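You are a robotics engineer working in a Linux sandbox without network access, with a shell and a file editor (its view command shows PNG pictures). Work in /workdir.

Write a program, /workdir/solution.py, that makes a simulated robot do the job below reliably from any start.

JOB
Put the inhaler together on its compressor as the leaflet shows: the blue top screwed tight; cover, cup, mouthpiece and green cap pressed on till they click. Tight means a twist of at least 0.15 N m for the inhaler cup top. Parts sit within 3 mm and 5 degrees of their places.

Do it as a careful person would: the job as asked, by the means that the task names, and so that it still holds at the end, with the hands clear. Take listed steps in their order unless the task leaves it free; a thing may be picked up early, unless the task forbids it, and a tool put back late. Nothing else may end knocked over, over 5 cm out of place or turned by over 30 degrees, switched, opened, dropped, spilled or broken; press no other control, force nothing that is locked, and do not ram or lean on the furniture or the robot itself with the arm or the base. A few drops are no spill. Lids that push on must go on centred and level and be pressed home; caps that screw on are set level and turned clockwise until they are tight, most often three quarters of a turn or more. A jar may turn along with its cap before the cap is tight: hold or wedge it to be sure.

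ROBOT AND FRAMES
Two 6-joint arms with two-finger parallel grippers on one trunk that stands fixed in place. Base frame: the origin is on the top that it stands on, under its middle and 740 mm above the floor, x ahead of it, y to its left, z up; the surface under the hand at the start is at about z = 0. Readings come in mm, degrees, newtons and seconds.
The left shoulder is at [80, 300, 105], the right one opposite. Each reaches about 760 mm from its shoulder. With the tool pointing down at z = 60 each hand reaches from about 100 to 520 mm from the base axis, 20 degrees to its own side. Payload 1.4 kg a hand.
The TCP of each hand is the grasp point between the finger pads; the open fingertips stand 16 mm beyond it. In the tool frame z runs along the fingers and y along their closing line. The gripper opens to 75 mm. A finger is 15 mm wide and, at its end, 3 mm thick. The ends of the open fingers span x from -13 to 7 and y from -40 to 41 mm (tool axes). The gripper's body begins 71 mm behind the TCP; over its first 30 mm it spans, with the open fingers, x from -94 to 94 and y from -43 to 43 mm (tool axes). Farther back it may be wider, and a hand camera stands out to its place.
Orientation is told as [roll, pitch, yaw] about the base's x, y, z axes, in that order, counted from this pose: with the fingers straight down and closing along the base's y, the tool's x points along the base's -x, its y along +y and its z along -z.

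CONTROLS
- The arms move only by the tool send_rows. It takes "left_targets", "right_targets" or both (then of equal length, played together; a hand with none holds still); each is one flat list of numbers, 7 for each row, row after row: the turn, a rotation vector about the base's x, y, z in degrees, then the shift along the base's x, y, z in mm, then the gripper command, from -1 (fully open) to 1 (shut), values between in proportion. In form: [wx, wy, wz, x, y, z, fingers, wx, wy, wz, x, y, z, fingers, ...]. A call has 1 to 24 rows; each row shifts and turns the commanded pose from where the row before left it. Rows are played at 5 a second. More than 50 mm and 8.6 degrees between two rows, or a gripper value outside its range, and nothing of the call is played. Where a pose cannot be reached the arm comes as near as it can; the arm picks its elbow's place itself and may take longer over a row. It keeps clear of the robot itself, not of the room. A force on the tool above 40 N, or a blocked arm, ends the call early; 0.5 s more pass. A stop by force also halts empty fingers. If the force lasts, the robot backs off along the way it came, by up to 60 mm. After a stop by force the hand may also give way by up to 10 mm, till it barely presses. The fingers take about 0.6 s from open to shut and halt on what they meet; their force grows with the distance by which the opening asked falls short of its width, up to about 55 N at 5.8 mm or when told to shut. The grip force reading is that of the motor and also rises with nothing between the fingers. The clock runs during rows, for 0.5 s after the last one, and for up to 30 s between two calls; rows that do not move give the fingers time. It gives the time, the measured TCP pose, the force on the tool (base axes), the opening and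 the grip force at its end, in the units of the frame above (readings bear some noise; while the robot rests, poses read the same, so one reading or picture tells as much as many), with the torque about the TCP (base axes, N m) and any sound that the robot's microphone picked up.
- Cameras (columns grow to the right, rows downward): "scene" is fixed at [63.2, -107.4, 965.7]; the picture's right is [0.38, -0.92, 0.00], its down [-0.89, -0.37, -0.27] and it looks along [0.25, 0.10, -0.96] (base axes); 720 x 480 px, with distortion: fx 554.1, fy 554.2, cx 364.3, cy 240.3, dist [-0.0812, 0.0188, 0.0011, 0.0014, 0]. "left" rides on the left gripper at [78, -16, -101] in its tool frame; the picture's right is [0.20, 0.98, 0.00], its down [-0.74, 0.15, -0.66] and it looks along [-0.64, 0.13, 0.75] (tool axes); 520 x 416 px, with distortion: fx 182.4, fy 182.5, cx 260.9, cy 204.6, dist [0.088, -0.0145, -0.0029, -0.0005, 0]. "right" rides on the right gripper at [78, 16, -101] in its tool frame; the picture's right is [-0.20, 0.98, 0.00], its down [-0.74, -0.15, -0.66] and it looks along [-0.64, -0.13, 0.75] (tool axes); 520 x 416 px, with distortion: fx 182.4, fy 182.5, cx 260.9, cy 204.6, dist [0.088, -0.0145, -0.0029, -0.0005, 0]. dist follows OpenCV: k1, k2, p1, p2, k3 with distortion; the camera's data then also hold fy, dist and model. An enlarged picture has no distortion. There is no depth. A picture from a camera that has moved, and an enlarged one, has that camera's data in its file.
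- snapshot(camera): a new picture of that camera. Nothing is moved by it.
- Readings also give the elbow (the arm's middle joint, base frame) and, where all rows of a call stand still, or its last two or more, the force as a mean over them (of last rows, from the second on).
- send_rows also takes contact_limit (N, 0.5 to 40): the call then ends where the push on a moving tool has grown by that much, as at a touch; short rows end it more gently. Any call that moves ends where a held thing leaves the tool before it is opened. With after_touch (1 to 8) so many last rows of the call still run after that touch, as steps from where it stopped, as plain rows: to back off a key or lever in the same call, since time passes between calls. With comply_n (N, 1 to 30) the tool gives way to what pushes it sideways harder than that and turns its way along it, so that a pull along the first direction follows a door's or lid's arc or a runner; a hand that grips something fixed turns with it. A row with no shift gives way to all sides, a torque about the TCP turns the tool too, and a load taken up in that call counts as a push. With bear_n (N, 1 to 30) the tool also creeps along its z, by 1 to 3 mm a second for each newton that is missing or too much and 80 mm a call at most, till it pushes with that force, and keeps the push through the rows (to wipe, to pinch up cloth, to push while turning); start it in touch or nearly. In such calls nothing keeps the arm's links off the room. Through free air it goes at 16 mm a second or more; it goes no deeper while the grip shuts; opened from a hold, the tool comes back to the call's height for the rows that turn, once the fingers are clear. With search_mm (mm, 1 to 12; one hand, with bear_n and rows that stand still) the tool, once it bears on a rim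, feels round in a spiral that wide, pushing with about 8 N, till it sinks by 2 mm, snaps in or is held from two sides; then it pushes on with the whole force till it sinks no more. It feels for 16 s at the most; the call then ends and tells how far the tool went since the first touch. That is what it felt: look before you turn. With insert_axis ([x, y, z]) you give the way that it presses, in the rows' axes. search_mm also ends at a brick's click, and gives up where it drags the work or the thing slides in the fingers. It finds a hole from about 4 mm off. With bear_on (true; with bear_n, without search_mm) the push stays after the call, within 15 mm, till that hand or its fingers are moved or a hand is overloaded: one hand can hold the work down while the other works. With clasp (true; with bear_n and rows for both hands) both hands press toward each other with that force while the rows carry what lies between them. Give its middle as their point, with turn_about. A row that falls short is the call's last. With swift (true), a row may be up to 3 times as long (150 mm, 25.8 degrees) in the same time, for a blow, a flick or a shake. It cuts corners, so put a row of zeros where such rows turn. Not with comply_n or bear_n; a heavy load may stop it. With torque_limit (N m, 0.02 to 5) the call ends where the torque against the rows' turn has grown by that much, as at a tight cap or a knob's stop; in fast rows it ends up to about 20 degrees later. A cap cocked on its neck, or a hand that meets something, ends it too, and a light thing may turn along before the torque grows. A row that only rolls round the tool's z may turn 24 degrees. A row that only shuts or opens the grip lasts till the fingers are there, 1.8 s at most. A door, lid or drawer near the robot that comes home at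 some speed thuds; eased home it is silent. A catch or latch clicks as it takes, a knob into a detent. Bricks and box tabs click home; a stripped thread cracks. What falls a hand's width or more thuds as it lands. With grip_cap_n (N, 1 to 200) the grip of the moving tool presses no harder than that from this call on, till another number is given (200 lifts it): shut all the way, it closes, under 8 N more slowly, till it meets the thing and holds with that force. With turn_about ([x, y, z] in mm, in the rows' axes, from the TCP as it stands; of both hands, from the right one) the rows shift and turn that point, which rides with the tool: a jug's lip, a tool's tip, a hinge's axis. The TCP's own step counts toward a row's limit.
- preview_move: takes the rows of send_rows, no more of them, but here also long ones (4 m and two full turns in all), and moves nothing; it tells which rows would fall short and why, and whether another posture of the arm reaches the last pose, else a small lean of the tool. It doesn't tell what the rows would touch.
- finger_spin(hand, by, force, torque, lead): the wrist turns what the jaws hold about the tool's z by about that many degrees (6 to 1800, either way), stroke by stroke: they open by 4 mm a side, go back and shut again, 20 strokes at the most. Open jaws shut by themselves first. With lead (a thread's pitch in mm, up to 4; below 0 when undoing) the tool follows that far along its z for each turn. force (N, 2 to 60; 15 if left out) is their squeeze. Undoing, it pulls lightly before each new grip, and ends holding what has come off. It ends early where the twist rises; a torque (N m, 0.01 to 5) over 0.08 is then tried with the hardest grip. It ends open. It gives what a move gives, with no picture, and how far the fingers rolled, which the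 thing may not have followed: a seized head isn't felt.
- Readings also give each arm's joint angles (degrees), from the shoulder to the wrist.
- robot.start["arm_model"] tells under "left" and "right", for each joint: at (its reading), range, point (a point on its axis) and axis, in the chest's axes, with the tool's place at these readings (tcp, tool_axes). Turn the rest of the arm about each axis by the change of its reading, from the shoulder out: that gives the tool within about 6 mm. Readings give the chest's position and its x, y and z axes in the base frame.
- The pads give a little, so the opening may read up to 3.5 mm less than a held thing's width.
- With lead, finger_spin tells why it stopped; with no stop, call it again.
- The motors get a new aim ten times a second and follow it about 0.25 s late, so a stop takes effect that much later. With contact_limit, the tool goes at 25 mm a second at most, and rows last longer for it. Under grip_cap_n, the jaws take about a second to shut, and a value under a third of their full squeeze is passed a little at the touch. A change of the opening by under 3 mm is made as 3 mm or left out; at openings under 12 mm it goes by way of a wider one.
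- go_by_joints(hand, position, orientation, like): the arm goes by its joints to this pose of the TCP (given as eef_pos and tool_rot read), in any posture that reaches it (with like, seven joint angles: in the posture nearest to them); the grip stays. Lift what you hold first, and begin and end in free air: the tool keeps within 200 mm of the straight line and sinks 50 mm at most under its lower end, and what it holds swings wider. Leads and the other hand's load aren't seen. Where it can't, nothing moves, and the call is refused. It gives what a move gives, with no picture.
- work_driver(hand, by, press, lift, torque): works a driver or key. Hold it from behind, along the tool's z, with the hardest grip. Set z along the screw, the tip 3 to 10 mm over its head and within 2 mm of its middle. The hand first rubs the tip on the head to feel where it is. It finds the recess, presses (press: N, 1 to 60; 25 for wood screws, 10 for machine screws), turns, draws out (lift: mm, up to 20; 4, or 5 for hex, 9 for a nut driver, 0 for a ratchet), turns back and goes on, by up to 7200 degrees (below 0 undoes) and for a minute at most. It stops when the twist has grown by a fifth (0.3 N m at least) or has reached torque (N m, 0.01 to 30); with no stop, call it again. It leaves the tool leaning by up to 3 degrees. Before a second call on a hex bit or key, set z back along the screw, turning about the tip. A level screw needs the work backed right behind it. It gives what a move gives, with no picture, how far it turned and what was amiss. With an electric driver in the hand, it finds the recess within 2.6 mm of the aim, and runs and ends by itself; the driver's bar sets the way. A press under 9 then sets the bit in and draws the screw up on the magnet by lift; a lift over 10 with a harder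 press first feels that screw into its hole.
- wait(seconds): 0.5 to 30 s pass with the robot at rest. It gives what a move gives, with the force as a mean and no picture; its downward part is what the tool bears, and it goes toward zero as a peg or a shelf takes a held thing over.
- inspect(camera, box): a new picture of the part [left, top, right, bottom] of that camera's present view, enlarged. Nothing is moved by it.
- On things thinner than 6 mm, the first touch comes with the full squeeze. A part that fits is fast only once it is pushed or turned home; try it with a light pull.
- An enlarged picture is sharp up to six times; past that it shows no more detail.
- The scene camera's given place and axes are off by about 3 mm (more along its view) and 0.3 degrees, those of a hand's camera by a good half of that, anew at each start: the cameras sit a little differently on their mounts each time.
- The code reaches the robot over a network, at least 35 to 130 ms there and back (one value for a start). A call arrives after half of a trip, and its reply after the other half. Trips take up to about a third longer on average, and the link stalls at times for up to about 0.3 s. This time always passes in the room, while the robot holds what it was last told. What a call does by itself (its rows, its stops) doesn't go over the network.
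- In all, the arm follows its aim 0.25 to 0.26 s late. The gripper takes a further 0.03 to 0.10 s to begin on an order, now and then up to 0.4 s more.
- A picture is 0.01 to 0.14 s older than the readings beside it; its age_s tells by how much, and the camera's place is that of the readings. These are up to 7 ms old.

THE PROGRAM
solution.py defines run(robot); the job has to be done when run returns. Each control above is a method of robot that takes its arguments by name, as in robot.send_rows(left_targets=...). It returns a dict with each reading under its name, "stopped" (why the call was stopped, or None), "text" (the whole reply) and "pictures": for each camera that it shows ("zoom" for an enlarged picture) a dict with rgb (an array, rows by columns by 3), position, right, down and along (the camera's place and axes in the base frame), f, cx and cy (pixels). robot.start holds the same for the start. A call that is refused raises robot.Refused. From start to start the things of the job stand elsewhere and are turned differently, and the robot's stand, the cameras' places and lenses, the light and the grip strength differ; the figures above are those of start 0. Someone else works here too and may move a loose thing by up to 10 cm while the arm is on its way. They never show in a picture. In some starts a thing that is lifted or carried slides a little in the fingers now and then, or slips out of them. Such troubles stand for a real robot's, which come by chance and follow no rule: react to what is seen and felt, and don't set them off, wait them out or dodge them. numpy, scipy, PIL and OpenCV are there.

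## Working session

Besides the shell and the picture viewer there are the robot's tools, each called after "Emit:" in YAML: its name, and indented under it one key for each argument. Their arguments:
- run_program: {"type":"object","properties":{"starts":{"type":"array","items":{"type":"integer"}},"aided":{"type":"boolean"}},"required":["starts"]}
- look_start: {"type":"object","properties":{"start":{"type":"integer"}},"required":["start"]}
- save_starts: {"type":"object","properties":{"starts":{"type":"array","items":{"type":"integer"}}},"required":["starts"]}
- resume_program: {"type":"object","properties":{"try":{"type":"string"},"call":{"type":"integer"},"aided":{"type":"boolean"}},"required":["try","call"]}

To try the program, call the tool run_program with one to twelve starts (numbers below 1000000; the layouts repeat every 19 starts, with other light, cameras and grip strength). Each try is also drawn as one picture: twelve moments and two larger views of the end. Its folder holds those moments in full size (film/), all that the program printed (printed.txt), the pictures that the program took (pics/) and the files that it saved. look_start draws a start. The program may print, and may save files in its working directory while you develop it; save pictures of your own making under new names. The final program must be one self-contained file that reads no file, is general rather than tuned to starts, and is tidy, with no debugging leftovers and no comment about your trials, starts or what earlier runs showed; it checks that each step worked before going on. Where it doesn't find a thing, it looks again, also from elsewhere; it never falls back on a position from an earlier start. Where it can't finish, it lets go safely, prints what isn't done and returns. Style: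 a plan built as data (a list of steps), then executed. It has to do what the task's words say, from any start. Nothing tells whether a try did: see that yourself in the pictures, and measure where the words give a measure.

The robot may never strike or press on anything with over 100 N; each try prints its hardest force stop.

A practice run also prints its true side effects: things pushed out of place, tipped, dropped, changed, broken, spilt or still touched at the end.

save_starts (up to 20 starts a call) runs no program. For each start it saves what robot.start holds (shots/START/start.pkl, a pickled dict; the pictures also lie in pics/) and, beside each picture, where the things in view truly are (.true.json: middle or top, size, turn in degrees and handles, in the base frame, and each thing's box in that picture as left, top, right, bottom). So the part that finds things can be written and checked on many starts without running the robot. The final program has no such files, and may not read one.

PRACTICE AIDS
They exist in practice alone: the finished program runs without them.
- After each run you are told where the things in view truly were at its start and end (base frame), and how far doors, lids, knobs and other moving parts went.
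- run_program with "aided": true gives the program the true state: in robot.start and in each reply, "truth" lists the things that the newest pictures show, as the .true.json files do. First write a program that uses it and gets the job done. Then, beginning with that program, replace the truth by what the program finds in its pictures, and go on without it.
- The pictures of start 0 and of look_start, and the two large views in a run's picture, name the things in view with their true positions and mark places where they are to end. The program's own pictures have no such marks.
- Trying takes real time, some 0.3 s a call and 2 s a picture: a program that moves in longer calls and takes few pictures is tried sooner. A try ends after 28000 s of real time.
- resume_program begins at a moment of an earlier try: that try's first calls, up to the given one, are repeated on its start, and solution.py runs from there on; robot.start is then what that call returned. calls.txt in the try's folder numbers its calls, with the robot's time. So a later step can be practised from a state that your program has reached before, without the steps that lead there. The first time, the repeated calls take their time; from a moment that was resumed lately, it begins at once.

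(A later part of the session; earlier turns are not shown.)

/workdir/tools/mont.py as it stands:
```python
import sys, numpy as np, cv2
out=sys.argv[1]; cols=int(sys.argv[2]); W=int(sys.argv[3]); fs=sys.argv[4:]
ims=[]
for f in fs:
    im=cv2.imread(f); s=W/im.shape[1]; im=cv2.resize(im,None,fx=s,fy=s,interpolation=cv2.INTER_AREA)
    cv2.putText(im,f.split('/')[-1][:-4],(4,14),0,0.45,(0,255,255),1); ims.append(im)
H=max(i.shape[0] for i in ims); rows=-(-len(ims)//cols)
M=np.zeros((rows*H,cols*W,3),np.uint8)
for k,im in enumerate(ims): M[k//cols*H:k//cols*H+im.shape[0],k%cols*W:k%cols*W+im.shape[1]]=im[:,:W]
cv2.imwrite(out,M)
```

View /workdir/runs/027_start64/film.png

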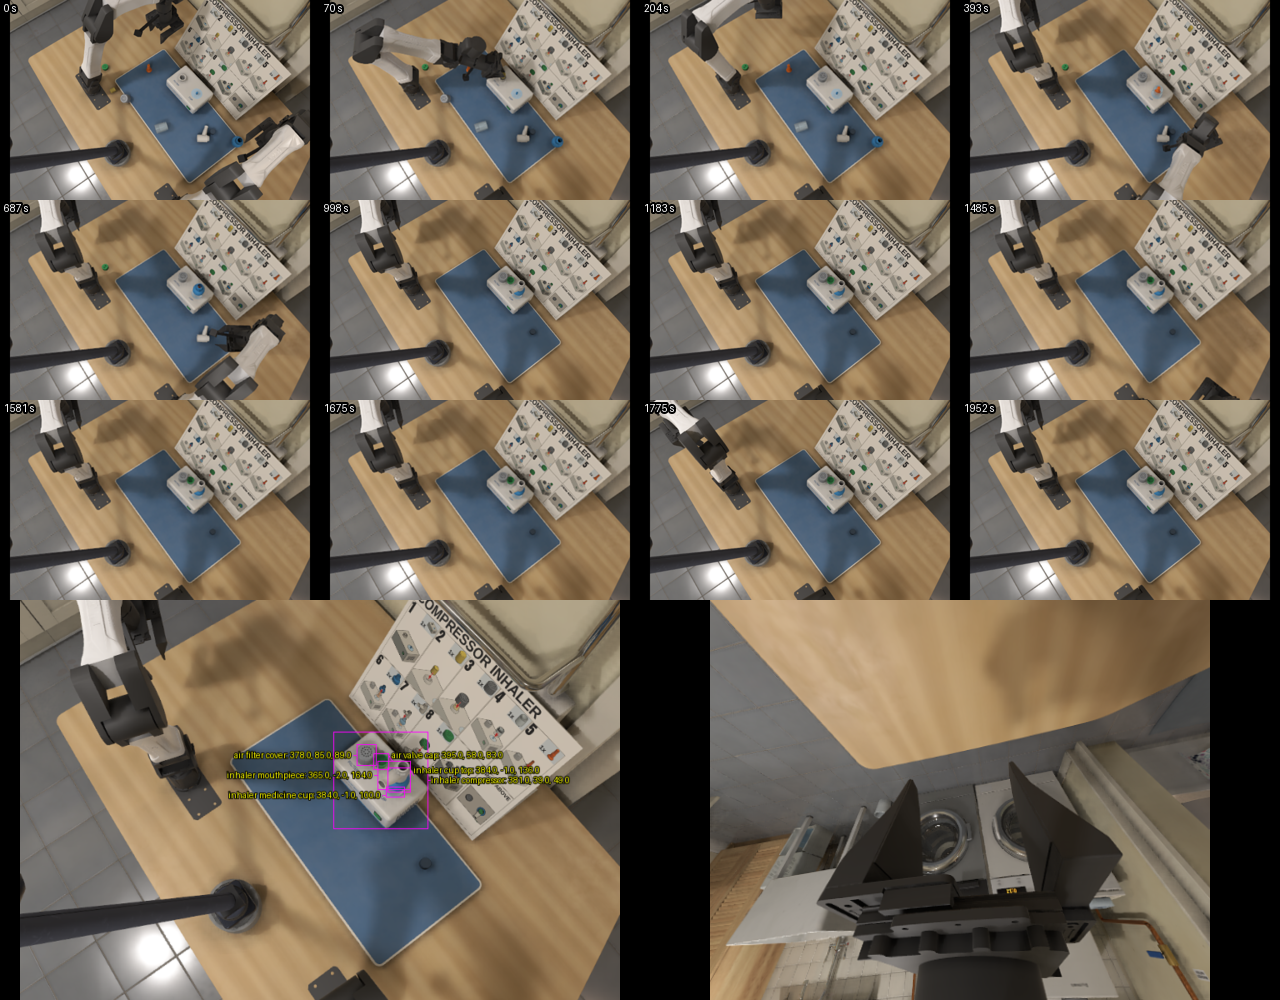

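```bash
cd /workdir; cat src/eyes.py; python tools/mont.py /tmp/m.png 3 520 runs/027_start64/ov154.jpg runs/027_start64/ov155.jpg runs/027_start64/ov157.jpg runs/027_start64/ov159.jpg runs/027_start64/ov205.jpg runs/027_start64/ov206.jpg
```

```text
# ---------------------------------------------------------------- looking

FOUND, SURE = 0.45, 0.55
FINDING_ORDER = ("cone", "cap", "top", "filter", "mouthpiece", "cover", "cup")
WORK_AREA = corners(range(125, 500, 25), range(-425, 426, 25), (20, 70))


def robot_screen(hand, q, width=75.0):
    T, joints, _ = chain(hand, q)
    middles = np.vstack([hand_middles(hand, T, width), LINK_BALLS[:, :6] @ joints, FOOT[hand], FOOT[hand] - 60 * UP])
    return Balls(np.column_stack([middles, np.r_[HAND_BALLS[hand][:, 3], LINK_BALLS[:, 6], 50, 45]])), np.eye(4)


def around(point, reach):
    return point + corners(*[(-reach, reach)] * 3)


def nearest_turn(P, like):
    """A round part's pose, turned about its own axis to be most like another."""
    return pose(swing(like[:3, 2], P[:3, 2]) @ like[:3, :3], P[:3, 3])


class Eyes:
    """Takes pictures, and from them keeps the world and the arms' errors up to date."""

    def __init__(self, rig, world):
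        self.rig, self.world, self.hunches = rig, world, {}
        self.lenses = {camera: View(pic) for camera, pic in rig.robot.start["pictures"].items()}
        self.casts = {camera: np.zeros(3, np.float32) for camera in self.lenses}
        self.mounts = {hand: inv(arm.told) @ self.lenses[hand].told for hand, arm in rig.arms.items()}

    def view(self, camera, points=None):
        """A new picture, enlarged on some points if they are given."""
        lens = self.place(camera, self.lenses[camera])
        view = View(self.rig.picture(camera, None if points is None else lens.box(points)), self.casts[camera])
        if camera in SIDE:
            self.rig.arms[camera].told = view.told @ inv(self.mounts[camera])
        return self.place(camera, view)

    def place(self, camera, view):
        """Give a view its best known pose, and the parts of the robot that stand before it."""
        arms = self.rig.arms
        view.T = arms[camera].tool @ self.mounts[camera] if camera in arms else self.lenses[camera].T
        view.screens = [(hand_shape(arm.read("opening")), arm.tool) for arm in arms.values()]
        view.screens += [robot_screen(hand, arm.q, arm.read("opening")) for hand, arm in arms.items() if hand != camera]
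        return view

    def obstacles(self, skip=()):
        """What may hide an edge: the things that stand about, and those in the hands."""
        held = [(SHAPES[arm.held.name], arm.tool @ arm.held.grip) for arm in self.rig.arms.values()
                if arm.held and arm.held.name not in skip]
        return self.world.things(skip=(*skip, "board", "leaflet", "plates")) + held

    def balance(self, camera, view):
        """Learn a camera's colour cast from the mat on the board."""
        points = apply(self.world.places["board"], corners(range(-240, 241, 12), range(-112, 113, 12), [BOARD_TOP]))
        colours = view.sample(view.project(points)[None])[0] + self.casts[camera]
        mat = view.sees(points, self.obstacles(), 6.0) & (likeness(colours, MAT * (1, 1, 2, 2)) > 0.4)
        if mat.sum() > 40:
            cast = np.float32([0, *(np.median(colours[mat, 1:], 0) - MAT[:2])])
            view.features += self.casts[camera] - cast
            self.casts[camera] = cast

    def correct(self, arm, items, others, pivot, noise, enough=0.4, sign=-1.0):
        """Learn an arm's error from things that its camera sees (sign -1), or that it holds (sign 1)."""
        rates = np.vstack([joint_rates(arm.hand, arm.q, pivot), np.eye(3, 6)]).T
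        sight = np.r_[unit(pivot - items[0][0].eye), 0, 0, 0]
        noise = np.diag(np.repeat(noise, 3)) ** 2 + np.outer(sight, sight) * (0.005 * math.dist(pivot, items[0][0].eye)) ** 2
        spread = rates @ arm.doubt @ rates.T + noise
        sizes, ways = np.linalg.eigh(spread)
        starts = corners(*[(0, -1.4, 1.4) if k >= 4 and size > 45 else [0] for k, size in enumerate(sizes)])
        result = max((fit(items, (ways * np.sqrt(sizes)).T, pivot, others, 3, start) for start in starts),
                     key=lambda result: result.evidence)
        if result.support < enough or result.count < 25:
            return False
        gain = arm.doubt @ rates.T @ np.linalg.inv(spread)
        arm.error = arm.error + sign * gain @ np.r_[apply(result.move, pivot) - pivot, turn_of(result.move[:3, :3])]
        arm.doubt = arm.doubt - gain @ (spread - result.spread) @ gain.T
        return True

    def get_bearings(self, arm):
        """A wide picture from the hand, set right by the things in it."""
        world, view = self.world, self.view(arm.hand)
        loose = [name for name in ("board", *PARTS) if name in world.places and name not in (*world.fitted, "cup")]
        items = [(view, SHAPES[name], world.places[name], 1.0 if name == "board" else 0.5) for name in loose]
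        items += assembly_items([view], world, world.places["compressor"]) if "compressor" in world.places else []
        others = self.obstacles(skip=(*loose, "compressor", *world.fitted))
        for _ in range(2):
            if self.correct(arm, items, others, apply(arm.tool, (0, 0, STANDOFF)), (1.2, 0.3)):
                break
            arm.doubt = arm.doubt + 3 * DRIFT
        self.balance(arm.hand, self.place(arm.hand, view))
        return view

    def sight_assembly(self, arm, name, points):
        """Set an arm right by the compressor, with a close picture of some points. Gives that picture."""
        world = self.world
        views = [self.get_bearings(arm), self.view(arm.hand, points())]
        if arm.held:
            self.check_grip(arm, views[1])
        items = assembly_items(views, world, world.places["compressor"])
        pivot = world.seat(name)[:3, 3] + UP * PARTS[name].sink
        if not self.correct(arm, items, self.obstacles(skip=("compressor", *world.fitted)), pivot, (0.2, 0.2), 0.3):
            world.doubted.add("compressor")
            raise Setback("the compressor isn't where it was")
        return self.place(arm.hand, views[1])

    def overview(self, points):
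        """The scene camera's picture of the compressor and some points, set right by the compressor; or None."""
        T = self.world.places["compressor"]
        view = self.view("scene", np.vstack([apply(T, corners((-88, 88), (-58, 58), [DECK])), points]))
        result = fit(assembly_items([view], self.world, T), motions_of(np.diag([2, 2, 0.3]), [UP]), T[:3, 3],
                     self.obstacles(skip=("compressor", *self.world.fitted)))
        view.T = inv(result.move) @ view.T
        return view if result.support > 0.55 - 0.02 * len(self.world.fitted) and result.count > 40 else None

    def sight_seat(self, arm, name):
        """Bring the known places of a held part and of its seat into agreement with the pictures."""
        def held():
            return apply(arm.tool @ arm.held.grip, PARTS[name].points)

        self.sight_assembly(arm, name, lambda: np.vstack([held(), around(self.world.seat(name)[:3, 3], 18)]))
        view = self.overview(held())
        if view and view.sees(held()).mean() > 0.5:
            T = arm.tool @ arm.held.grip
            self.correct(arm, [(view, SHAPES[name], T, 1.0)], self.obstacles(skip=(name,)), T[:3, 3], (0.6, 0.8), sign=1.0)

    def check_grip(self, arm, view=None):
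        """See how the part sits between the fingers; it may have slid along them or swung round."""
        name, part, tool = arm.held.name, PARTS[arm.held.name], arm.tool
        arm.check_hold()
        T, tcp, (x, y, z) = tool @ arm.held.grip, tool[:3, 3], tool[:3, :3].T

        def tried(view, P, slide):
            turns = [x * 1.2, y * 5.0 * slide, z * 1.2] + ([] if part.round else [P[:3, 2] * 4.0 * slide])
            motions = motions_of([x * 2.2 * slide, y * 1.2, z * 2.2 * slide], turns)
            result = fit([(view, part.shape, P, 1.0)], motions, tcp, self.obstacles(skip=(name,)))
            return result._replace(move=result.move @ P)

        view = view or self.view(arm.hand, apply(T, part.points * 1.3))
        best, slid = tried(view, T, 1.0), tried(view, T, 3.0)
        best = slid if slid.support > best.support + 0.07 else best
        if best.support < 0.35 and not arm.held.seated:
            view = self.view(arm.hand, around(tcp + 8 * z, part.shape.radius + 8))
            starts = [shifted(turned(T, y * swung, tcp), z * out) for swung in range(-90, 91, 18) for out in (0, 7)]
            slid = max((tried(view, P, 1.6) for P in starts), key=lambda result: result.evidence)
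            best = slid if slid.support > max(best.support + 0.12, 0.33) else best
        unseen = best.support < 0.2 and not arm.held.seated and self.world.handled[name] < 4
        arm.held = arm.held._replace(grip=inv(tool) @ (best.move if best.support > 0.25 else T), unseen=unseen)

    def check_part(self, arm, name):
        """Look closely at a part that the hand is about to take; False if it isn't where it was."""
        if self.world.on_seat(name):
            self.check_seat(arm, name)
            return True
        self.get_bearings(arm)
        part, T = PARTS[name], self.world.places[name]
        spot = apply(T, part.shape.centre)
        for reach in (0.0, 25.0):
            view = self.view(arm.hand, around(spot, part.shape.radius + reach))
            sighting = recognise(view, self.world, name, spot, [T], 20.0 + reach)
            if sighting.score > FOUND:
                break
        else:
            self.world.forget(name)
            return False
        found = max((sighting.T @ flip for flip in part.flips), key=lambda P: P[:3, 2] @ T[:3, 2])
        self.world.put(name, nearest_turn(found, T) if part.round else found)
        return True

    def find_on_seat(self, views, name, like=None):
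        """Look for a part on its seat or just above it: first how high it stands, then which way it faces."""
        part, seat = PARTS[name], self.world.seat(name)
        like = seat if like is None else pose(levelled(like)[:3, :3], seat[:3, 3])
        motions = motions_of(np.diag([1.0, 1.0, 2.5]), list(np.eye(3)[:2] * 3.0) + ([] if part.round else [UP * 6.0]))

        def tried(T):
            result = fit([(view, part.shape, T, 1.0) for view in views], motions, T[:3, 3], self.obstacles(skip=(name,)))
            return result._replace(move=result.move @ T)

        def score(result):
            return result.support * min(1.0, result.count / 20) - 0.003 * max(0.0, result.move[2, 3] - seat[2, 3])

        best = max((tried(shifted(like, UP * rise)) for rise in np.arange(0, part.sink + 1, 5.0)), key=score)
        if not part.round:
            others = [tried(pose((like @ T)[:3, :3], best.move[:3, 3])) for T in TURNS[1:]]
            best = max([best] + others, key=lambda result: result.evidence + 2.0 * (gap(result.move, like)[1] < 12))
        if part.round and self.rig.clicks and score(best) < 0.35:  # the click tells more than a faint picture
            return Sighting(like, SURE)
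        return Sighting(best.move if score(best) > 0.25 else None, score(best))

    def check_seat(self, arm, name):
        """Look how a part sits on the compressor, held or let go."""
        world, part = self.world, PARTS[name]
        points = apply(world.seat(name), part.points)
        points = np.vstack([points - UP * 12, points + UP * 12])
        close = self.sight_assembly(arm, name, lambda: points)
        like = arm.tool @ arm.held.grip if arm.held else world.places.get(name)
        T = self.find_on_seat([close], name, like).T if part.round else None
        if T is None:
            T = self.find_on_seat(list(filter(None, [close, self.overview(points)])), name, like).T
        if T is None:
            world.forget(name)
            raise Setback(f"the {name} isn't on its seat")
        if arm.held:
            arm.held = arm.held._replace(grip=inv(arm.tool) @ T)
        else:
            world.put(name, T)

    def survey(self, camera, names):
        """Look for things from where a camera stands."""
        world, arm = self.world, self.rig.arms.get(camera)
        wide = self.get_bearings(arm) if arm and "board" in world.places else self.view(camera)
        if "board" not in world.places:
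            found = find_board(wide)
            if not found:
                return
            world.put("board", found[0])
            self.lenses[camera].T = wide.T = found[1] @ wide.T
            self.balance(camera, wide)
        if "compressor" in names:
            self.find_compressor(camera, wide)
        if "compressor" in world.places:
            if "leaflet" not in world.places:
                world.put("leaflet", find_leaflet(wide, world))
            for name in [name for name in FINDING_ORDER if name in names]:
                self.find_part(camera, wide, name)

    def find_compressor(self, camera, wide):
        world, fits = self.world, []
        guesses = [T for name, T in world.places.items() if name == "compressor"] + compressor_guesses(wide, world)
        for middle in guesses[:1 + ("compressor" in world.places)]:
            view = self.view(camera, apply(middle, corners((-110, 110), (-80, 80), (0, 90 + 15 * len(world.fitted)))))
            for T in guesses:
                result = fit(assembly_items([view], world, T), motions_of(np.diag([6, 6, 0.5]), [UP * 5]), T[:3, 3], searches=3)
                T = levelled(result.move @ T)
                fits.append((result, T, view.sees(apply(T, corners((SOCKET, SPIGOT), (-10, 10), [DECK + 5]))).all()))
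        most = max(result.count for result, _, _ in fits) + 1
        score, T, whole = max(((result.support * min(1.0, 0.3 + result.count / most), T, whole)
                               for result, T, whole in fits), key=lambda f: f[0])
        if score > 0.5 - 0.03 * len(world.fitted) and whole:
            world.put("compressor", T)

    def find_part(self, camera, wide, name):
        """Put a part where it is seen for sure; of weaker sightings the best is kept as a hunch."""
        world = self.world

        def sightings():
            if name in world.handled:
                T, score = self.find_on_seat([self.view(camera, around(world.seat(name)[:3, 3] + UP * 20, 42))], name)
                yield T, score + 0.15
            for height in (20.0, DECK + 12) if name in world.handled else (20.0,):
                for spot in part_spots(wide, world, name, height):
                    yield recognise(self.view(camera, around(spot, 42)), world, name, spot)

        best = self.hunches.pop(name, Sighting(None, FOUND - 0.03))
        for T, score in sightings():
            if T is not None:
                best = max(best, Sighting(T, score - world.mistrust(name, T)), key=lambda sighting: sighting.score)
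            if best.score > SURE + 0.03:
                break
        if best.score > SURE:
            world.put(name, best.T)
        elif best.T is not None:
            self.hunches[name] = best
```

View /tmp/m.png

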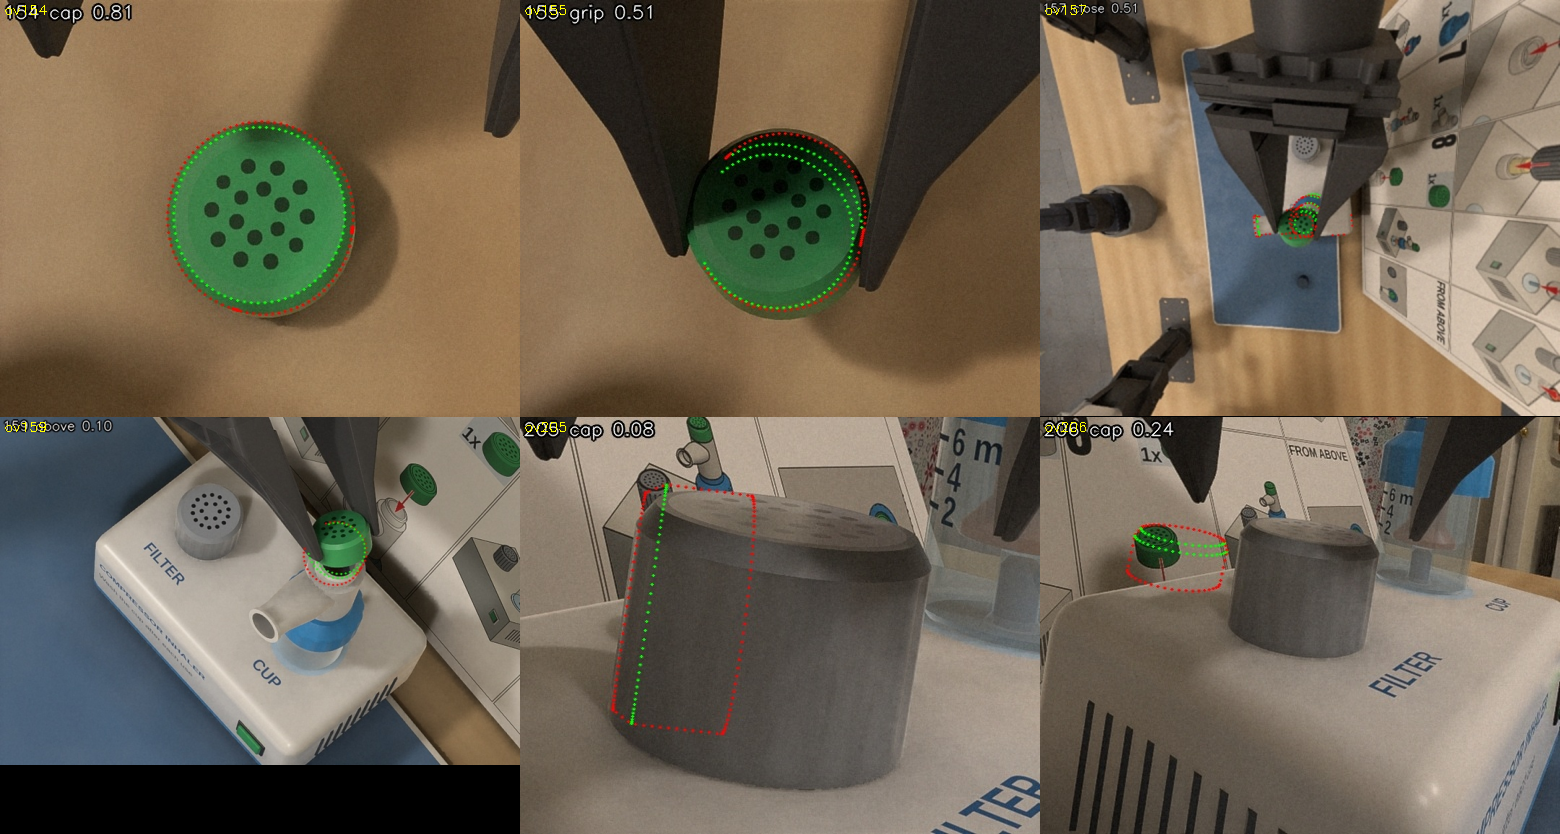

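```bash
cd /workdir; cat src/vision.py
```

```text
# ---------------------------------------------------------------- pictures

TO_CHANNELS = np.array([[1, 1, 1], [1 / 2, -1 / 2, 0], [1 / 3, 1 / 3, -2 / 3]])


def colour_features(rgb):
    """Log brightness, red-green and yellow-blue of each pixel."""
    v = np.log(np.asarray(rgb, np.float32) / 255.0 + 0.06)
    r, g, b = v[..., 0], v[..., 1], v[..., 2]
    return np.stack([(r + g + b) / 3, r - g, (r + g) / 2 - b], -1)


class View:
    """A picture with its camera. told is the pose that the robot gives, T the best known one."""

    def __init__(self, pic, cast=np.zeros(3, np.float32)):
        self.rgb = pic["rgb"]
        R = np.column_stack([pic["right"], pic["down"], pic["along"]])
        self.told = pose(Rotation.from_matrix(R).as_matrix(), pic["position"])
        self.T = self.told.copy()
        self.f = np.array([pic["f"], pic.get("fy", pic["f"])], float)
        self.c = np.array([pic["cx"], pic["cy"]], float) - 0.5
        self.dist = None if pic.get("dist") is None else np.array(pic["dist"], float)
        self.size = np.array(self.rgb.shape[1::-1], float)
        self.features = cv2.GaussianBlur(colour_features(self.rgb), (0, 0), 0.7) - cast
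        self.screens = []

    @property
    def eye(self):
        return self.T[:3, 3]

    def pixels(self, local):
        xy = local[..., :2] / np.maximum(local[..., 2:], 1.0)
        if self.dist is not None:
            k1, k2, p1, p2, k3 = self.dist
            x, y = np.clip(xy[..., 0], -2, 2), np.clip(xy[..., 1], -2, 2)
            r2 = np.minimum(x * x + y * y, 4.0)
            k = 1 + r2 * (k1 + r2 * (k2 + r2 * k3))
            xy = np.stack([x * k + 2 * p1 * x * y + p2 * (r2 + 2 * x * x),
                           y * k + p1 * (r2 + 2 * y * y) + 2 * p2 * x * y], -1)
        return xy * self.f + self.c

    def project(self, points):
        return self.pixels(apply(inv(self.T), points))

    def shows(self, points, margin=4.0):
        local = apply(inv(self.T), points)
        uv = self.pixels(local)
        return (local[..., 2] > 25.0) & np.all((uv > margin) & (uv < self.size - 1 - margin), -1)

    def ray(self, uv):
        goal = (np.asarray(uv, float) - self.c) / self.f
        xy = goal.copy()
        for _ in range(12):
            xy = xy + goal - (self.pixels(np.concatenate([xy * 100, np.full(xy.shape[:-1] + (1,), 100.0)], -1))
                              - self.c) / self.f
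        return np.concatenate([xy, np.ones(xy.shape[:-1] + (1,))], -1) @ self.T[:3, :3].T

    def on_level(self, uv, z):
        d = self.ray(uv)
        return self.eye + d * ((z - self.eye[2]) / d[..., 2:])

    def sample(self, uv):
        uv = np.asarray(uv, np.float32)
        return cv2.remap(self.features, uv[..., 0], uv[..., 1], cv2.INTER_LINEAR, borderMode=cv2.BORDER_REPLICATE)

    def sees(self, points, things=(), grown=0.0, through_clear=True):
        """Which points lie in the picture, and neither behind the robot nor behind these things."""
        seen = self.shows(points)
        for by, screens in ((grown, things), (grown + 1.0, self.screens)):
            for shape, T in screens:
                if seen.any() and not (shape.clear and through_clear):
                    back = inv(T)
                    seen[seen] = ~shape.hides(apply(back, self.eye), apply(back, points[seen]), by)
        return seen

    def box(self, points, most=6.0):
        """The part of the picture to enlarge so that it holds these points."""
        uv = np.clip(self.project(points), 0, self.size)
        half = self.size / 2 * np.clip((np.ptp(uv, axis=0) / self.size).max(), 1 / most, 0.9)
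        middle = np.clip((uv.min(0) + uv.max(0)) / 2, half, self.size - half)
        return np.r_[middle - half, middle + half]


# ---------------------------------------------------------------- shapes
# A shape gives its edges as seen from an eye, one row each: point (3), tangent (3), way out (3), kind.
# The way out points away from the shape's own colour.

OUTLINE, CREASE, BRIGHTER_OUT, DARKER_OUT = range(4)


def edge_rows(points, tangents, outward, kind):
    points = np.atleast_2d(points)
    n = len(points)
    return np.column_stack([points, np.broadcast_to(tangents, (n, 3)), np.broadcast_to(outward, (n, 3)),
                            np.broadcast_to(kind, n)])


def line_rows(a, b, outward, kind, step):
    a, b = np.asarray(a, float), np.asarray(b, float)
    n = max(1, int(round(np.linalg.norm(b - a) / step)))
    return edge_rows(a + np.outer((np.arange(n) + 0.5) / n, b - a), unit(b - a), outward, kind)


def ring(radius, step):
    a = np.linspace(0, 2 * math.pi, max(10, int(2 * math.pi * radius / step)), endpoint=False)
    zero = np.zeros_like(a)
    return np.column_stack([np.cos(a), np.sin(a), zero]), np.column_stack([-np.sin(a), np.cos(a), zero])


class Shape:
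    centre, radius, colour, clear = np.zeros(3), 0.0, None, False
    pieces = ()  # sets of points whose convex hulls make up the shape

    def depth(self, points):
        """Signed distance to the surface, below zero inside."""
        raise NotImplementedError

    def edges(self, eye, step):
        return np.zeros((0, 10))

    def hides(self, eye, points, grown=0.0):
        """Which points lie behind the shape as seen from the eye."""
        d = eye - points
        length = np.linalg.norm(d, axis=1)
        d = d / length[:, None]
        along = np.einsum("ij,ij->i", self.centre - points, d)
        half2 = (self.radius + grown) ** 2 - np.sum((self.centre - points) ** 2, 1) + along ** 2
        half = np.sqrt(np.maximum(half2, 0))
        at, end = np.maximum(along - half, 0.4), np.minimum(along + half, length)
        hidden = np.zeros(len(points), bool)
        live = np.flatnonzero((half2 > 0) & (at < end))
        while len(live):
            reach = self.depth(points[live] + d[live] * at[live, None]) - grown
            hidden[live] = reach < -0.2
            at[live] += np.maximum(reach, 0.4 + 0.03 * at[live] * (reach > -0.2) * (at[live] < 30))
            live = live[~hidden[live] & (at[live] < end[live])]
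        return hidden


class Lathe(Shape):
    """A turned solid. The profile (r, z, sharp) runs up the outside, then down the inside."""

    def __init__(self, profile, colour=None, clear=False):
        self.profile = np.array([tuple(p) + (1,) * (3 - len(p)) for p in profile], float)
        self.colour, self.clear = colour, clear
        rz = self.profile[:, :2]
        self.low, self.high, self.wide = rz[:, 1].min(), rz[:, 1].max(), rz[:, 0].max()
        self.centre = np.array([0, 0, (self.low + self.high) / 2])
        self.radius = np.hypot(rz[:, 0], rz[:, 1] - self.centre[2]).max()
        self.spans = np.roll(rz, -1, 0) - rz
        self.normals = self.spans[:, ::-1] * (1, -1) / np.maximum(np.linalg.norm(self.spans, axis=1), 1e-9)[:, None]
        outside = [ring(1.0, 0.5)[0] * r + UP * z for r, z in rz if r > 0]
        rising = np.diff(rz[rz[:, 0] > 0, 1]) > 0
        self.pieces = [np.vstack(pair) for pair, up in zip(zip(outside, outside[1:]), rising) if up]
        mask = np.zeros((int((self.high - self.low + 8) * 10), int((self.wide + 4) * 10)), np.uint8)
        cv2.fillPoly(mask, [np.round((rz + (0, 4 - self.low)) * 10).astype(np.int32)], 1)
        self.field = (cv2.distanceTransform(1 - mask, cv2.DIST_L2, 5)
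                      - np.maximum(cv2.distanceTransform(mask, cv2.DIST_L2, 5) - 1, 0)) / 10

    def depth(self, points):
        r, z = np.hypot(points[..., 0], points[..., 1]), points[..., 2] - self.low + 4
        rows, cols = self.field.shape
        ri, zi = np.minimum(r, (cols - 1) / 10), np.clip(z, 0, (rows - 1) / 10)
        near = self.field[np.rint(zi * 10).astype(int), np.rint(ri * 10).astype(int)]
        far = np.hypot(np.maximum(r - self.wide, 0), np.maximum(np.abs(points[..., 2] - self.centre[2])
                                                                - (self.high - self.low) / 2, 0))
        return np.where(far > 0, np.maximum(near, far), near)

    def edges(self, eye, step):
        rows = [np.zeros((0, 10))]
        far, way = math.hypot(eye[0], eye[1]), math.atan2(eye[1], eye[0])
        for i, (r, z, sharp) in enumerate(self.profile):
            before, after, span = self.normals[i - 1], self.normals[i], self.spans[i]
            if r > 0:
                out, tangent = ring(r, step)
                points = out * r + UP * z
                n0, n1 = out * before[0] + UP * before[1], out * after[0] + UP * after[1]
                sight = eye - points
                sight /= np.linalg.norm(sight, axis=1)[:, None]
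                f0, f1 = np.sum(n0 * sight, 1), np.sum(n1 * sight, 1)
                convex = before[0] * after[1] - before[1] * after[0] > 0
                outline = (f0 * f1 < 0) & convex
                crease = (f0 > 0.05) & (f1 > 0.05) & (sharp > 0)
                keep = (outline | crease) & (sharp >= 0)
                rows.append(edge_rows(points, tangent, n0 + n1, np.where(outline, OUTLINE, CREASE))[keep])
            if abs(span[1]) > 0.8 and after[0] > 0 and far > 1e-6 and sharp >= 0:
                c = (after[0] * r + after[1] * (z - eye[2])) / (after[0] * far)
                if abs(c) < 1:
                    for a in (way + math.acos(c), way - math.acos(c)):
                        out = np.array([math.cos(a), math.sin(a), 0.0])
                        rows.append(line_rows(out * r + UP * z, out * (r + span[0]) + UP * (z + span[1]),
                                              out * after[0] + UP * after[1], OUTLINE, step))
        return np.vstack(rows)


class Block(Shape):
    """A box with rounded edges."""

    def __init__(self, low, high, rounding, colour=None):
        low, high = np.array(low, float), np.array(high, float)
        self.centre, self.half, self.rounding = (low + high) / 2, (high - low) / 2 - rounding, rounding
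        self.radius, self.colour = np.linalg.norm(self.half) + rounding, colour

    def depth(self, points):
        d = np.abs(points - self.centre) - self.half
        return np.linalg.norm(np.maximum(d, 0), axis=-1) + np.minimum(d.max(-1), 0) - self.rounding

    def edges(self, eye, step):
        rows = [np.zeros((0, 10))]
        for k in range(3):
            i, j = (k + 1) % 3, (k + 2) % 3
            for si, sj in ((1, 1), (1, -1), (-1, 1), (-1, -1)):
                middle, along = self.centre.copy(), np.eye(3)[k] * self.half[k]
                middle[[i, j]] += si * self.half[i], sj * self.half[j]
                d = (eye - middle)[[i, j]]
                spread = math.acos(min(1.0, self.rounding / np.linalg.norm(d)))
                for a in (math.atan2(d[1], d[0]) + spread, math.atan2(d[1], d[0]) - spread):
                    n = np.zeros(3)
                    n[[i, j]] = math.cos(a), math.sin(a)
                    if n[i] * si >= 0 and n[j] * sj >= 0 and n[2] > -0.05:
                        on = middle + n * self.rounding
                        rows.append(line_rows(on - along, on + along, n, OUTLINE, step * 2))
        return np.vstack(rows)


class Print(Shape):
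    """Flat markings: straight lines (a, b, way out, kind) and circles (middle, radius, kind) facing one way."""

    def __init__(self, facing, lines=(), circles=(), spacing=1.0):
        self.facing, self.lines, self.circles, self.spacing = np.array(facing, float), lines, circles, spacing

    def depth(self, points):
        return np.full(points.shape[:-1], 1e3)

    def hides(self, eye, points, grown=0.0):
        return np.zeros(len(points), bool)

    def edges(self, eye, step):
        rows = [line_rows(a, b, out, kind, step * self.spacing) for a, b, out, kind in self.lines]
        for middle, radius, kind in self.circles:
            out, tangent = ring(radius, step)
            rows.append(edge_rows(middle + out * radius, tangent, out, kind))
        rows = np.vstack(rows)
        sight = eye - rows[:, :3]
        return rows[sight @ self.facing > 0.12 * np.linalg.norm(sight, axis=1)]


class Hull(Shape):
    """The convex solid round some corners."""

    def __init__(self, corners):
        self.corners = np.array(corners, float)
        self.planes = np.unique(ConvexHull(self.corners).equations.round(6), axis=0)
        self.centre = self.corners.mean(0)
        self.radius = np.linalg.norm(self.corners - self.centre, axis=1).max()

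    def depth(self, points):
        return (points @ self.planes[:, :3].T + self.planes[:, 3]).max(-1)

    def hides(self, eye, points, grown=0.0):
        start = points @ self.planes[:, :3].T + self.planes[:, 3] - grown
        rate = (eye - points) @ self.planes[:, :3].T
        at = -start / np.where(np.abs(rate) < 1e-9, 1e-9, rate)
        return np.where(rate < 0, at, 0).max(1) < np.where(rate >= 0, at, 1).min(1).clip(max=1)


class Balls(Shape):
    """Spheres, one row each: middle and radius."""

    def __init__(self, balls):
        self.middles, self.radii = balls[:, :3], balls[:, 3]

    def hides(self, eye, points, grown=0.0):
        far = np.linalg.norm(points - eye, axis=1)[:, None]
        along = (points - eye) / far @ (self.middles - eye).T
        off = np.sum((self.middles - eye) ** 2, 1) - along ** 2
        return ((off < (self.radii + grown) ** 2) & (along > 0) & (along < far)).any(1)


class Group(Shape):
    """Shapes, each with its own placing (which may also stretch it)."""

    def __init__(self, members, colour=None):
        self.members = [(m, np.eye(4)) if isinstance(m, Shape) else m for m in members]
        self.members = [(shape, M, np.linalg.inv(M)) for shape, M in self.members]
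        self.colour = colour
        self.pieces = [apply(M, piece) for shape, M, _ in self.members for piece in shape.pieces]
        self.centre = apply(self.members[0][1], self.members[0][0].centre)
        self.radius = max(np.linalg.norm(apply(M, m.centre) - self.centre) + m.radius for m, M, _ in self.members)

    def depth(self, points):
        return np.min([shape.depth(apply(back, points)) for shape, _, back in self.members], 0)

    def hides(self, eye, points, grown=0.0):
        hidden = np.zeros(len(points), bool)
        for shape, _, back in self.members:
            hidden |= shape.hides(apply(back, eye), apply(back, points), grown)
        return hidden

    def edges(self, eye, step):
        rows = []
        for shape, M, back in self.members:
            e = shape.edges(apply(back, eye), step)
            rows.append(np.column_stack([apply(M, e[:, :3]), e[:, 3:6] @ M[:3, :3].T, e[:, 6:9] @ back[:3, :3], e[:, 9]]))
        return np.vstack(rows)


# ---------------------------------------------------------------- fitting shapes to pictures

def visible_edges(view, shape, T, others=()):
    """The shape's edges that the view can show, in the world's frame."""
    eye = apply(inv(T), view.eye)
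    step = float(np.clip(max(np.linalg.norm(eye), 110.0) / view.f[0] * 6.0, 1.0, 4.0))
    e = shape.edges(eye, step)
    e = e[view.sees(apply(T, e[:, :3]), others, through_clear=shape.colour is None)]
    e = e[~shape.hides(eye, e[:, :3])]
    return np.column_stack([apply(T, e[:, :3]), e[:, 3:6] @ T[:3, :3].T, e[:, 6:9] @ T[:3, :3].T, e[:, 9]])


class Strips:
    """Edge strength along short lines across a shape's expected edges, and how a motion shifts those edges."""

    def __init__(self, view, shape, T, others, motions, pivot, reach):
        e = visible_edges(view, shape, T, others)
        self.uv = view.project(e[:, :3])
        tangent = view.project(e[:, :3] + 0.2 * e[:, 3:6]) - self.uv
        length = np.linalg.norm(tangent, axis=1)
        keep = length > 0.25 * np.median(length) if len(e) else np.zeros(0, bool)
        e, self.uv, tangent = e[keep], self.uv[keep], tangent[keep] / length[keep, None]
        self.count = len(e)
        if not self.count:
            return
        points, kind = e[:, :3], e[:, 9]
        self.worth = np.where(kind == CREASE, 0.3, 1.0)
        normal = tangent[:, ::-1] * (1, -1)
        outward = np.sum((view.project(points + 0.2 * e[:, 6:9]) - self.uv) * normal, 1)
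        self.normal = normal = normal * np.where(outward < 0, -1, 1)[:, None]
        moves = motions[:, None, :3] + np.cross(np.radians(motions[:, None, 3:]), points - pivot)
        self.slopes = np.sum((view.project(points + 0.01 * moves) - self.uv) * normal, -1).T * 100
        self.half = int(np.clip(reach * np.percentile(np.linalg.norm(self.slopes, axis=1), 90), 4, 70)) + 3
        across = np.arange(-self.half, self.half + 1)
        centre = self.uv[:, None] + normal[:, None] * across[:, None]
        a, b, c = (view.sample(centre + tangent[:, None] * t) for t in (-1.7, 0.0, 1.7))
        colours = (a + b + c) / 3
        slope = np.gradient(colours, axis=1) * (1.0, 0.8, 0.8)
        self.raw = np.linalg.norm(np.gradient(np.exp(colours @ TO_CHANNELS), axis=1), axis=-1)
        strength = np.maximum(np.linalg.norm(slope, axis=-1) - 0.7 * np.linalg.norm((c - a) * (1.0, 0.8, 0.8), axis=-1) / 3.4, 0)
        wanted = np.select([kind == BRIGHTER_OUT, kind == DARKER_OUT], [1, -1], 0)[:, None]
        strength *= (wanted * slope[..., 0] >= 0) & np.all((centre > 1) & (centre < view.size - 2), -1)
        peak = np.zeros_like(strength, bool)
        peak[:, 1:-1] = (self.raw[:, 1:-1] >= self.raw[:, :-2]) & (self.raw[:, 1:-1] > self.raw[:, 2:])
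        floor = np.where(kind == CREASE, 0.016, 0.03)[:, None]
        self.score = peak * strength ** 2 / (strength ** 2 + floor ** 2)
        if shape.colour is not None:
            own = np.median(colours[:, max(0, self.half - 8):self.half - 2, 1:], (0, 1)) - shape.colour[:2]
            alike = likeness(colours, shape.colour + np.r_[np.clip(own, -shape.colour[2:], shape.colour[2:]), 0, 0])
            inner, outer = np.roll(alike, 2, 1), np.roll(alike, -2, 1)
            self.score *= np.select([kind[:, None] == OUTLINE, kind[:, None] == CREASE],
                                    [(0.2 + 0.8 * inner) * (1 - 0.2 * outer), 0.1 + 0.6 * inner * outer], 1.0)

    def spread(self, width):
        out = self.score.copy()
        for k in range(1, int(2.5 * width) + 1):
            w = math.exp(-0.5 * (k / width) ** 2)
            np.maximum(out[:, k:], w * self.score[:, :-k], out=out[:, k:])
            np.maximum(out[:, :-k], w * self.score[:, k:], out=out[:, :-k])
        out[:, 0] = out[:, -1] = 0
        return out

    def total(self, table, steps):
        at = np.clip(np.rint(steps @ self.slopes.T).astype(int) + self.half, 0, 2 * self.half)
        return table[np.arange(self.count), at].sum(1)

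    def nearest(self, expected, width):
        """Offset and weight of the best edge near the expected offset of each strip."""
        across = np.arange(-self.half, self.half + 1)
        near = self.score * np.exp(-0.5 * ((across - expected[:, None]) / width) ** 2)
        k = np.clip(near.argmax(1), 1, 2 * self.half - 1)
        i = np.arange(self.count)
        a, b, c = self.raw[i, k - 1], self.raw[i, k], self.raw[i, k + 1]
        return across[k] + np.clip(0.5 * (c - a) / np.maximum(2 * b - a - c, 1e-6), -0.6, 0.6), near[i, k]


def likeness(features, colour):
    """How much pixels look like a colour (red-green, yellow-blue, spread of each)."""
    d = (features[..., 1:] - colour[:2]) / colour[2:]
    return 1 / (1 + np.sum(d * d, -1) ** 2)


def motions_of(shifts=(), turns=()):
    """The motions that a fit may use, each of its likely size: shifts in mm, turns in degrees."""
    return np.array([np.r_[v, 0, 0, 0] for v in shifts] + [np.r_[0, 0, 0, v] for v in turns], float)


class Fit(namedtuple("Fit", "move support count spread")):
    @property
    def evidence(self):
        """How much edge speaks for it, less the edge that should be there and isn't."""
        return (self.support - 0.25) * self.count


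def fit(items, motions, pivot, others=(), searches=2, start=0.0):
    """The rigid move that lays shapes on their edges. items: (view, shape, pose, weight)."""
    rng = np.random.default_rng(0)
    x = np.zeros(len(motions)) + start

    def move_of(x):
        m = x @ motions
        return shifted(turned(np.eye(4), m[3:], pivot), m[:3])

    def strips_at(x, reach):
        M = move_of(x)
        out = []
        for view, shape, T, weight in items:
            screens = list(others) + [(s, M @ P) for v, s, P, _ in items if v is view and s is not shape]
            out.append((Strips(view, shape, M @ T, screens, motions, apply(M, pivot), reach), weight))
        return [(s, w) for s, w in out if s.count]

    for search in range(searches):
        size = 0.4 ** search
        strips = strips_at(x, 2.5 * size)
        if not strips:
            break
        count = sum(s.count * w for s, w in strips)
        pool = np.vstack([np.zeros(len(x)), rng.normal(size=(1200, len(x))) * size])
        for narrow in (0.3, 0.2, 0.12, 0.07, 0.04, 0.02):
            scores = sum(w * s.total(s.spread(max(1.0, narrow * s.half * 0.45)), pool) for s, w in strips) / count
            best = pool[np.argsort(0.004 * np.sum((pool + x) ** 2, 1) - scores)[:40]]
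            a, b, c = best[rng.integers(0, 40, (3, 500))]
            pool = np.vstack([best, a + 0.5 * (b - c) + rng.normal(size=a.shape) * narrow * size * 0.4])
        x = x + best[0]
    normal_matrix, support, count = np.eye(len(x)), 0.0, 0
    for widths in ((2.5, 2.0, 1.5), (1.5, 1.2, 1.2)):
        strips = strips_at(x, 0.0)
        step = np.zeros(len(x))
        for width in widths:
            normal_matrix, pull, support, count = np.eye(len(x)), -x, 0.0, 0
            for s, w in strips:
                offset, weight = s.nearest(s.slopes @ step, width)
                support, count = support + w * weight @ s.worth, count + w * s.worth.sum()
                weight = weight * w * 0.25
                normal_matrix = normal_matrix + s.slopes.T @ (s.slopes * weight[:, None])
                pull = pull + s.slopes.T @ (offset * weight)
            step = np.linalg.solve(normal_matrix, pull)
        x = x + step
    return Fit(move_of(x), support / max(count, 1), count, motions.T @ np.linalg.solve(normal_matrix, motions))
```

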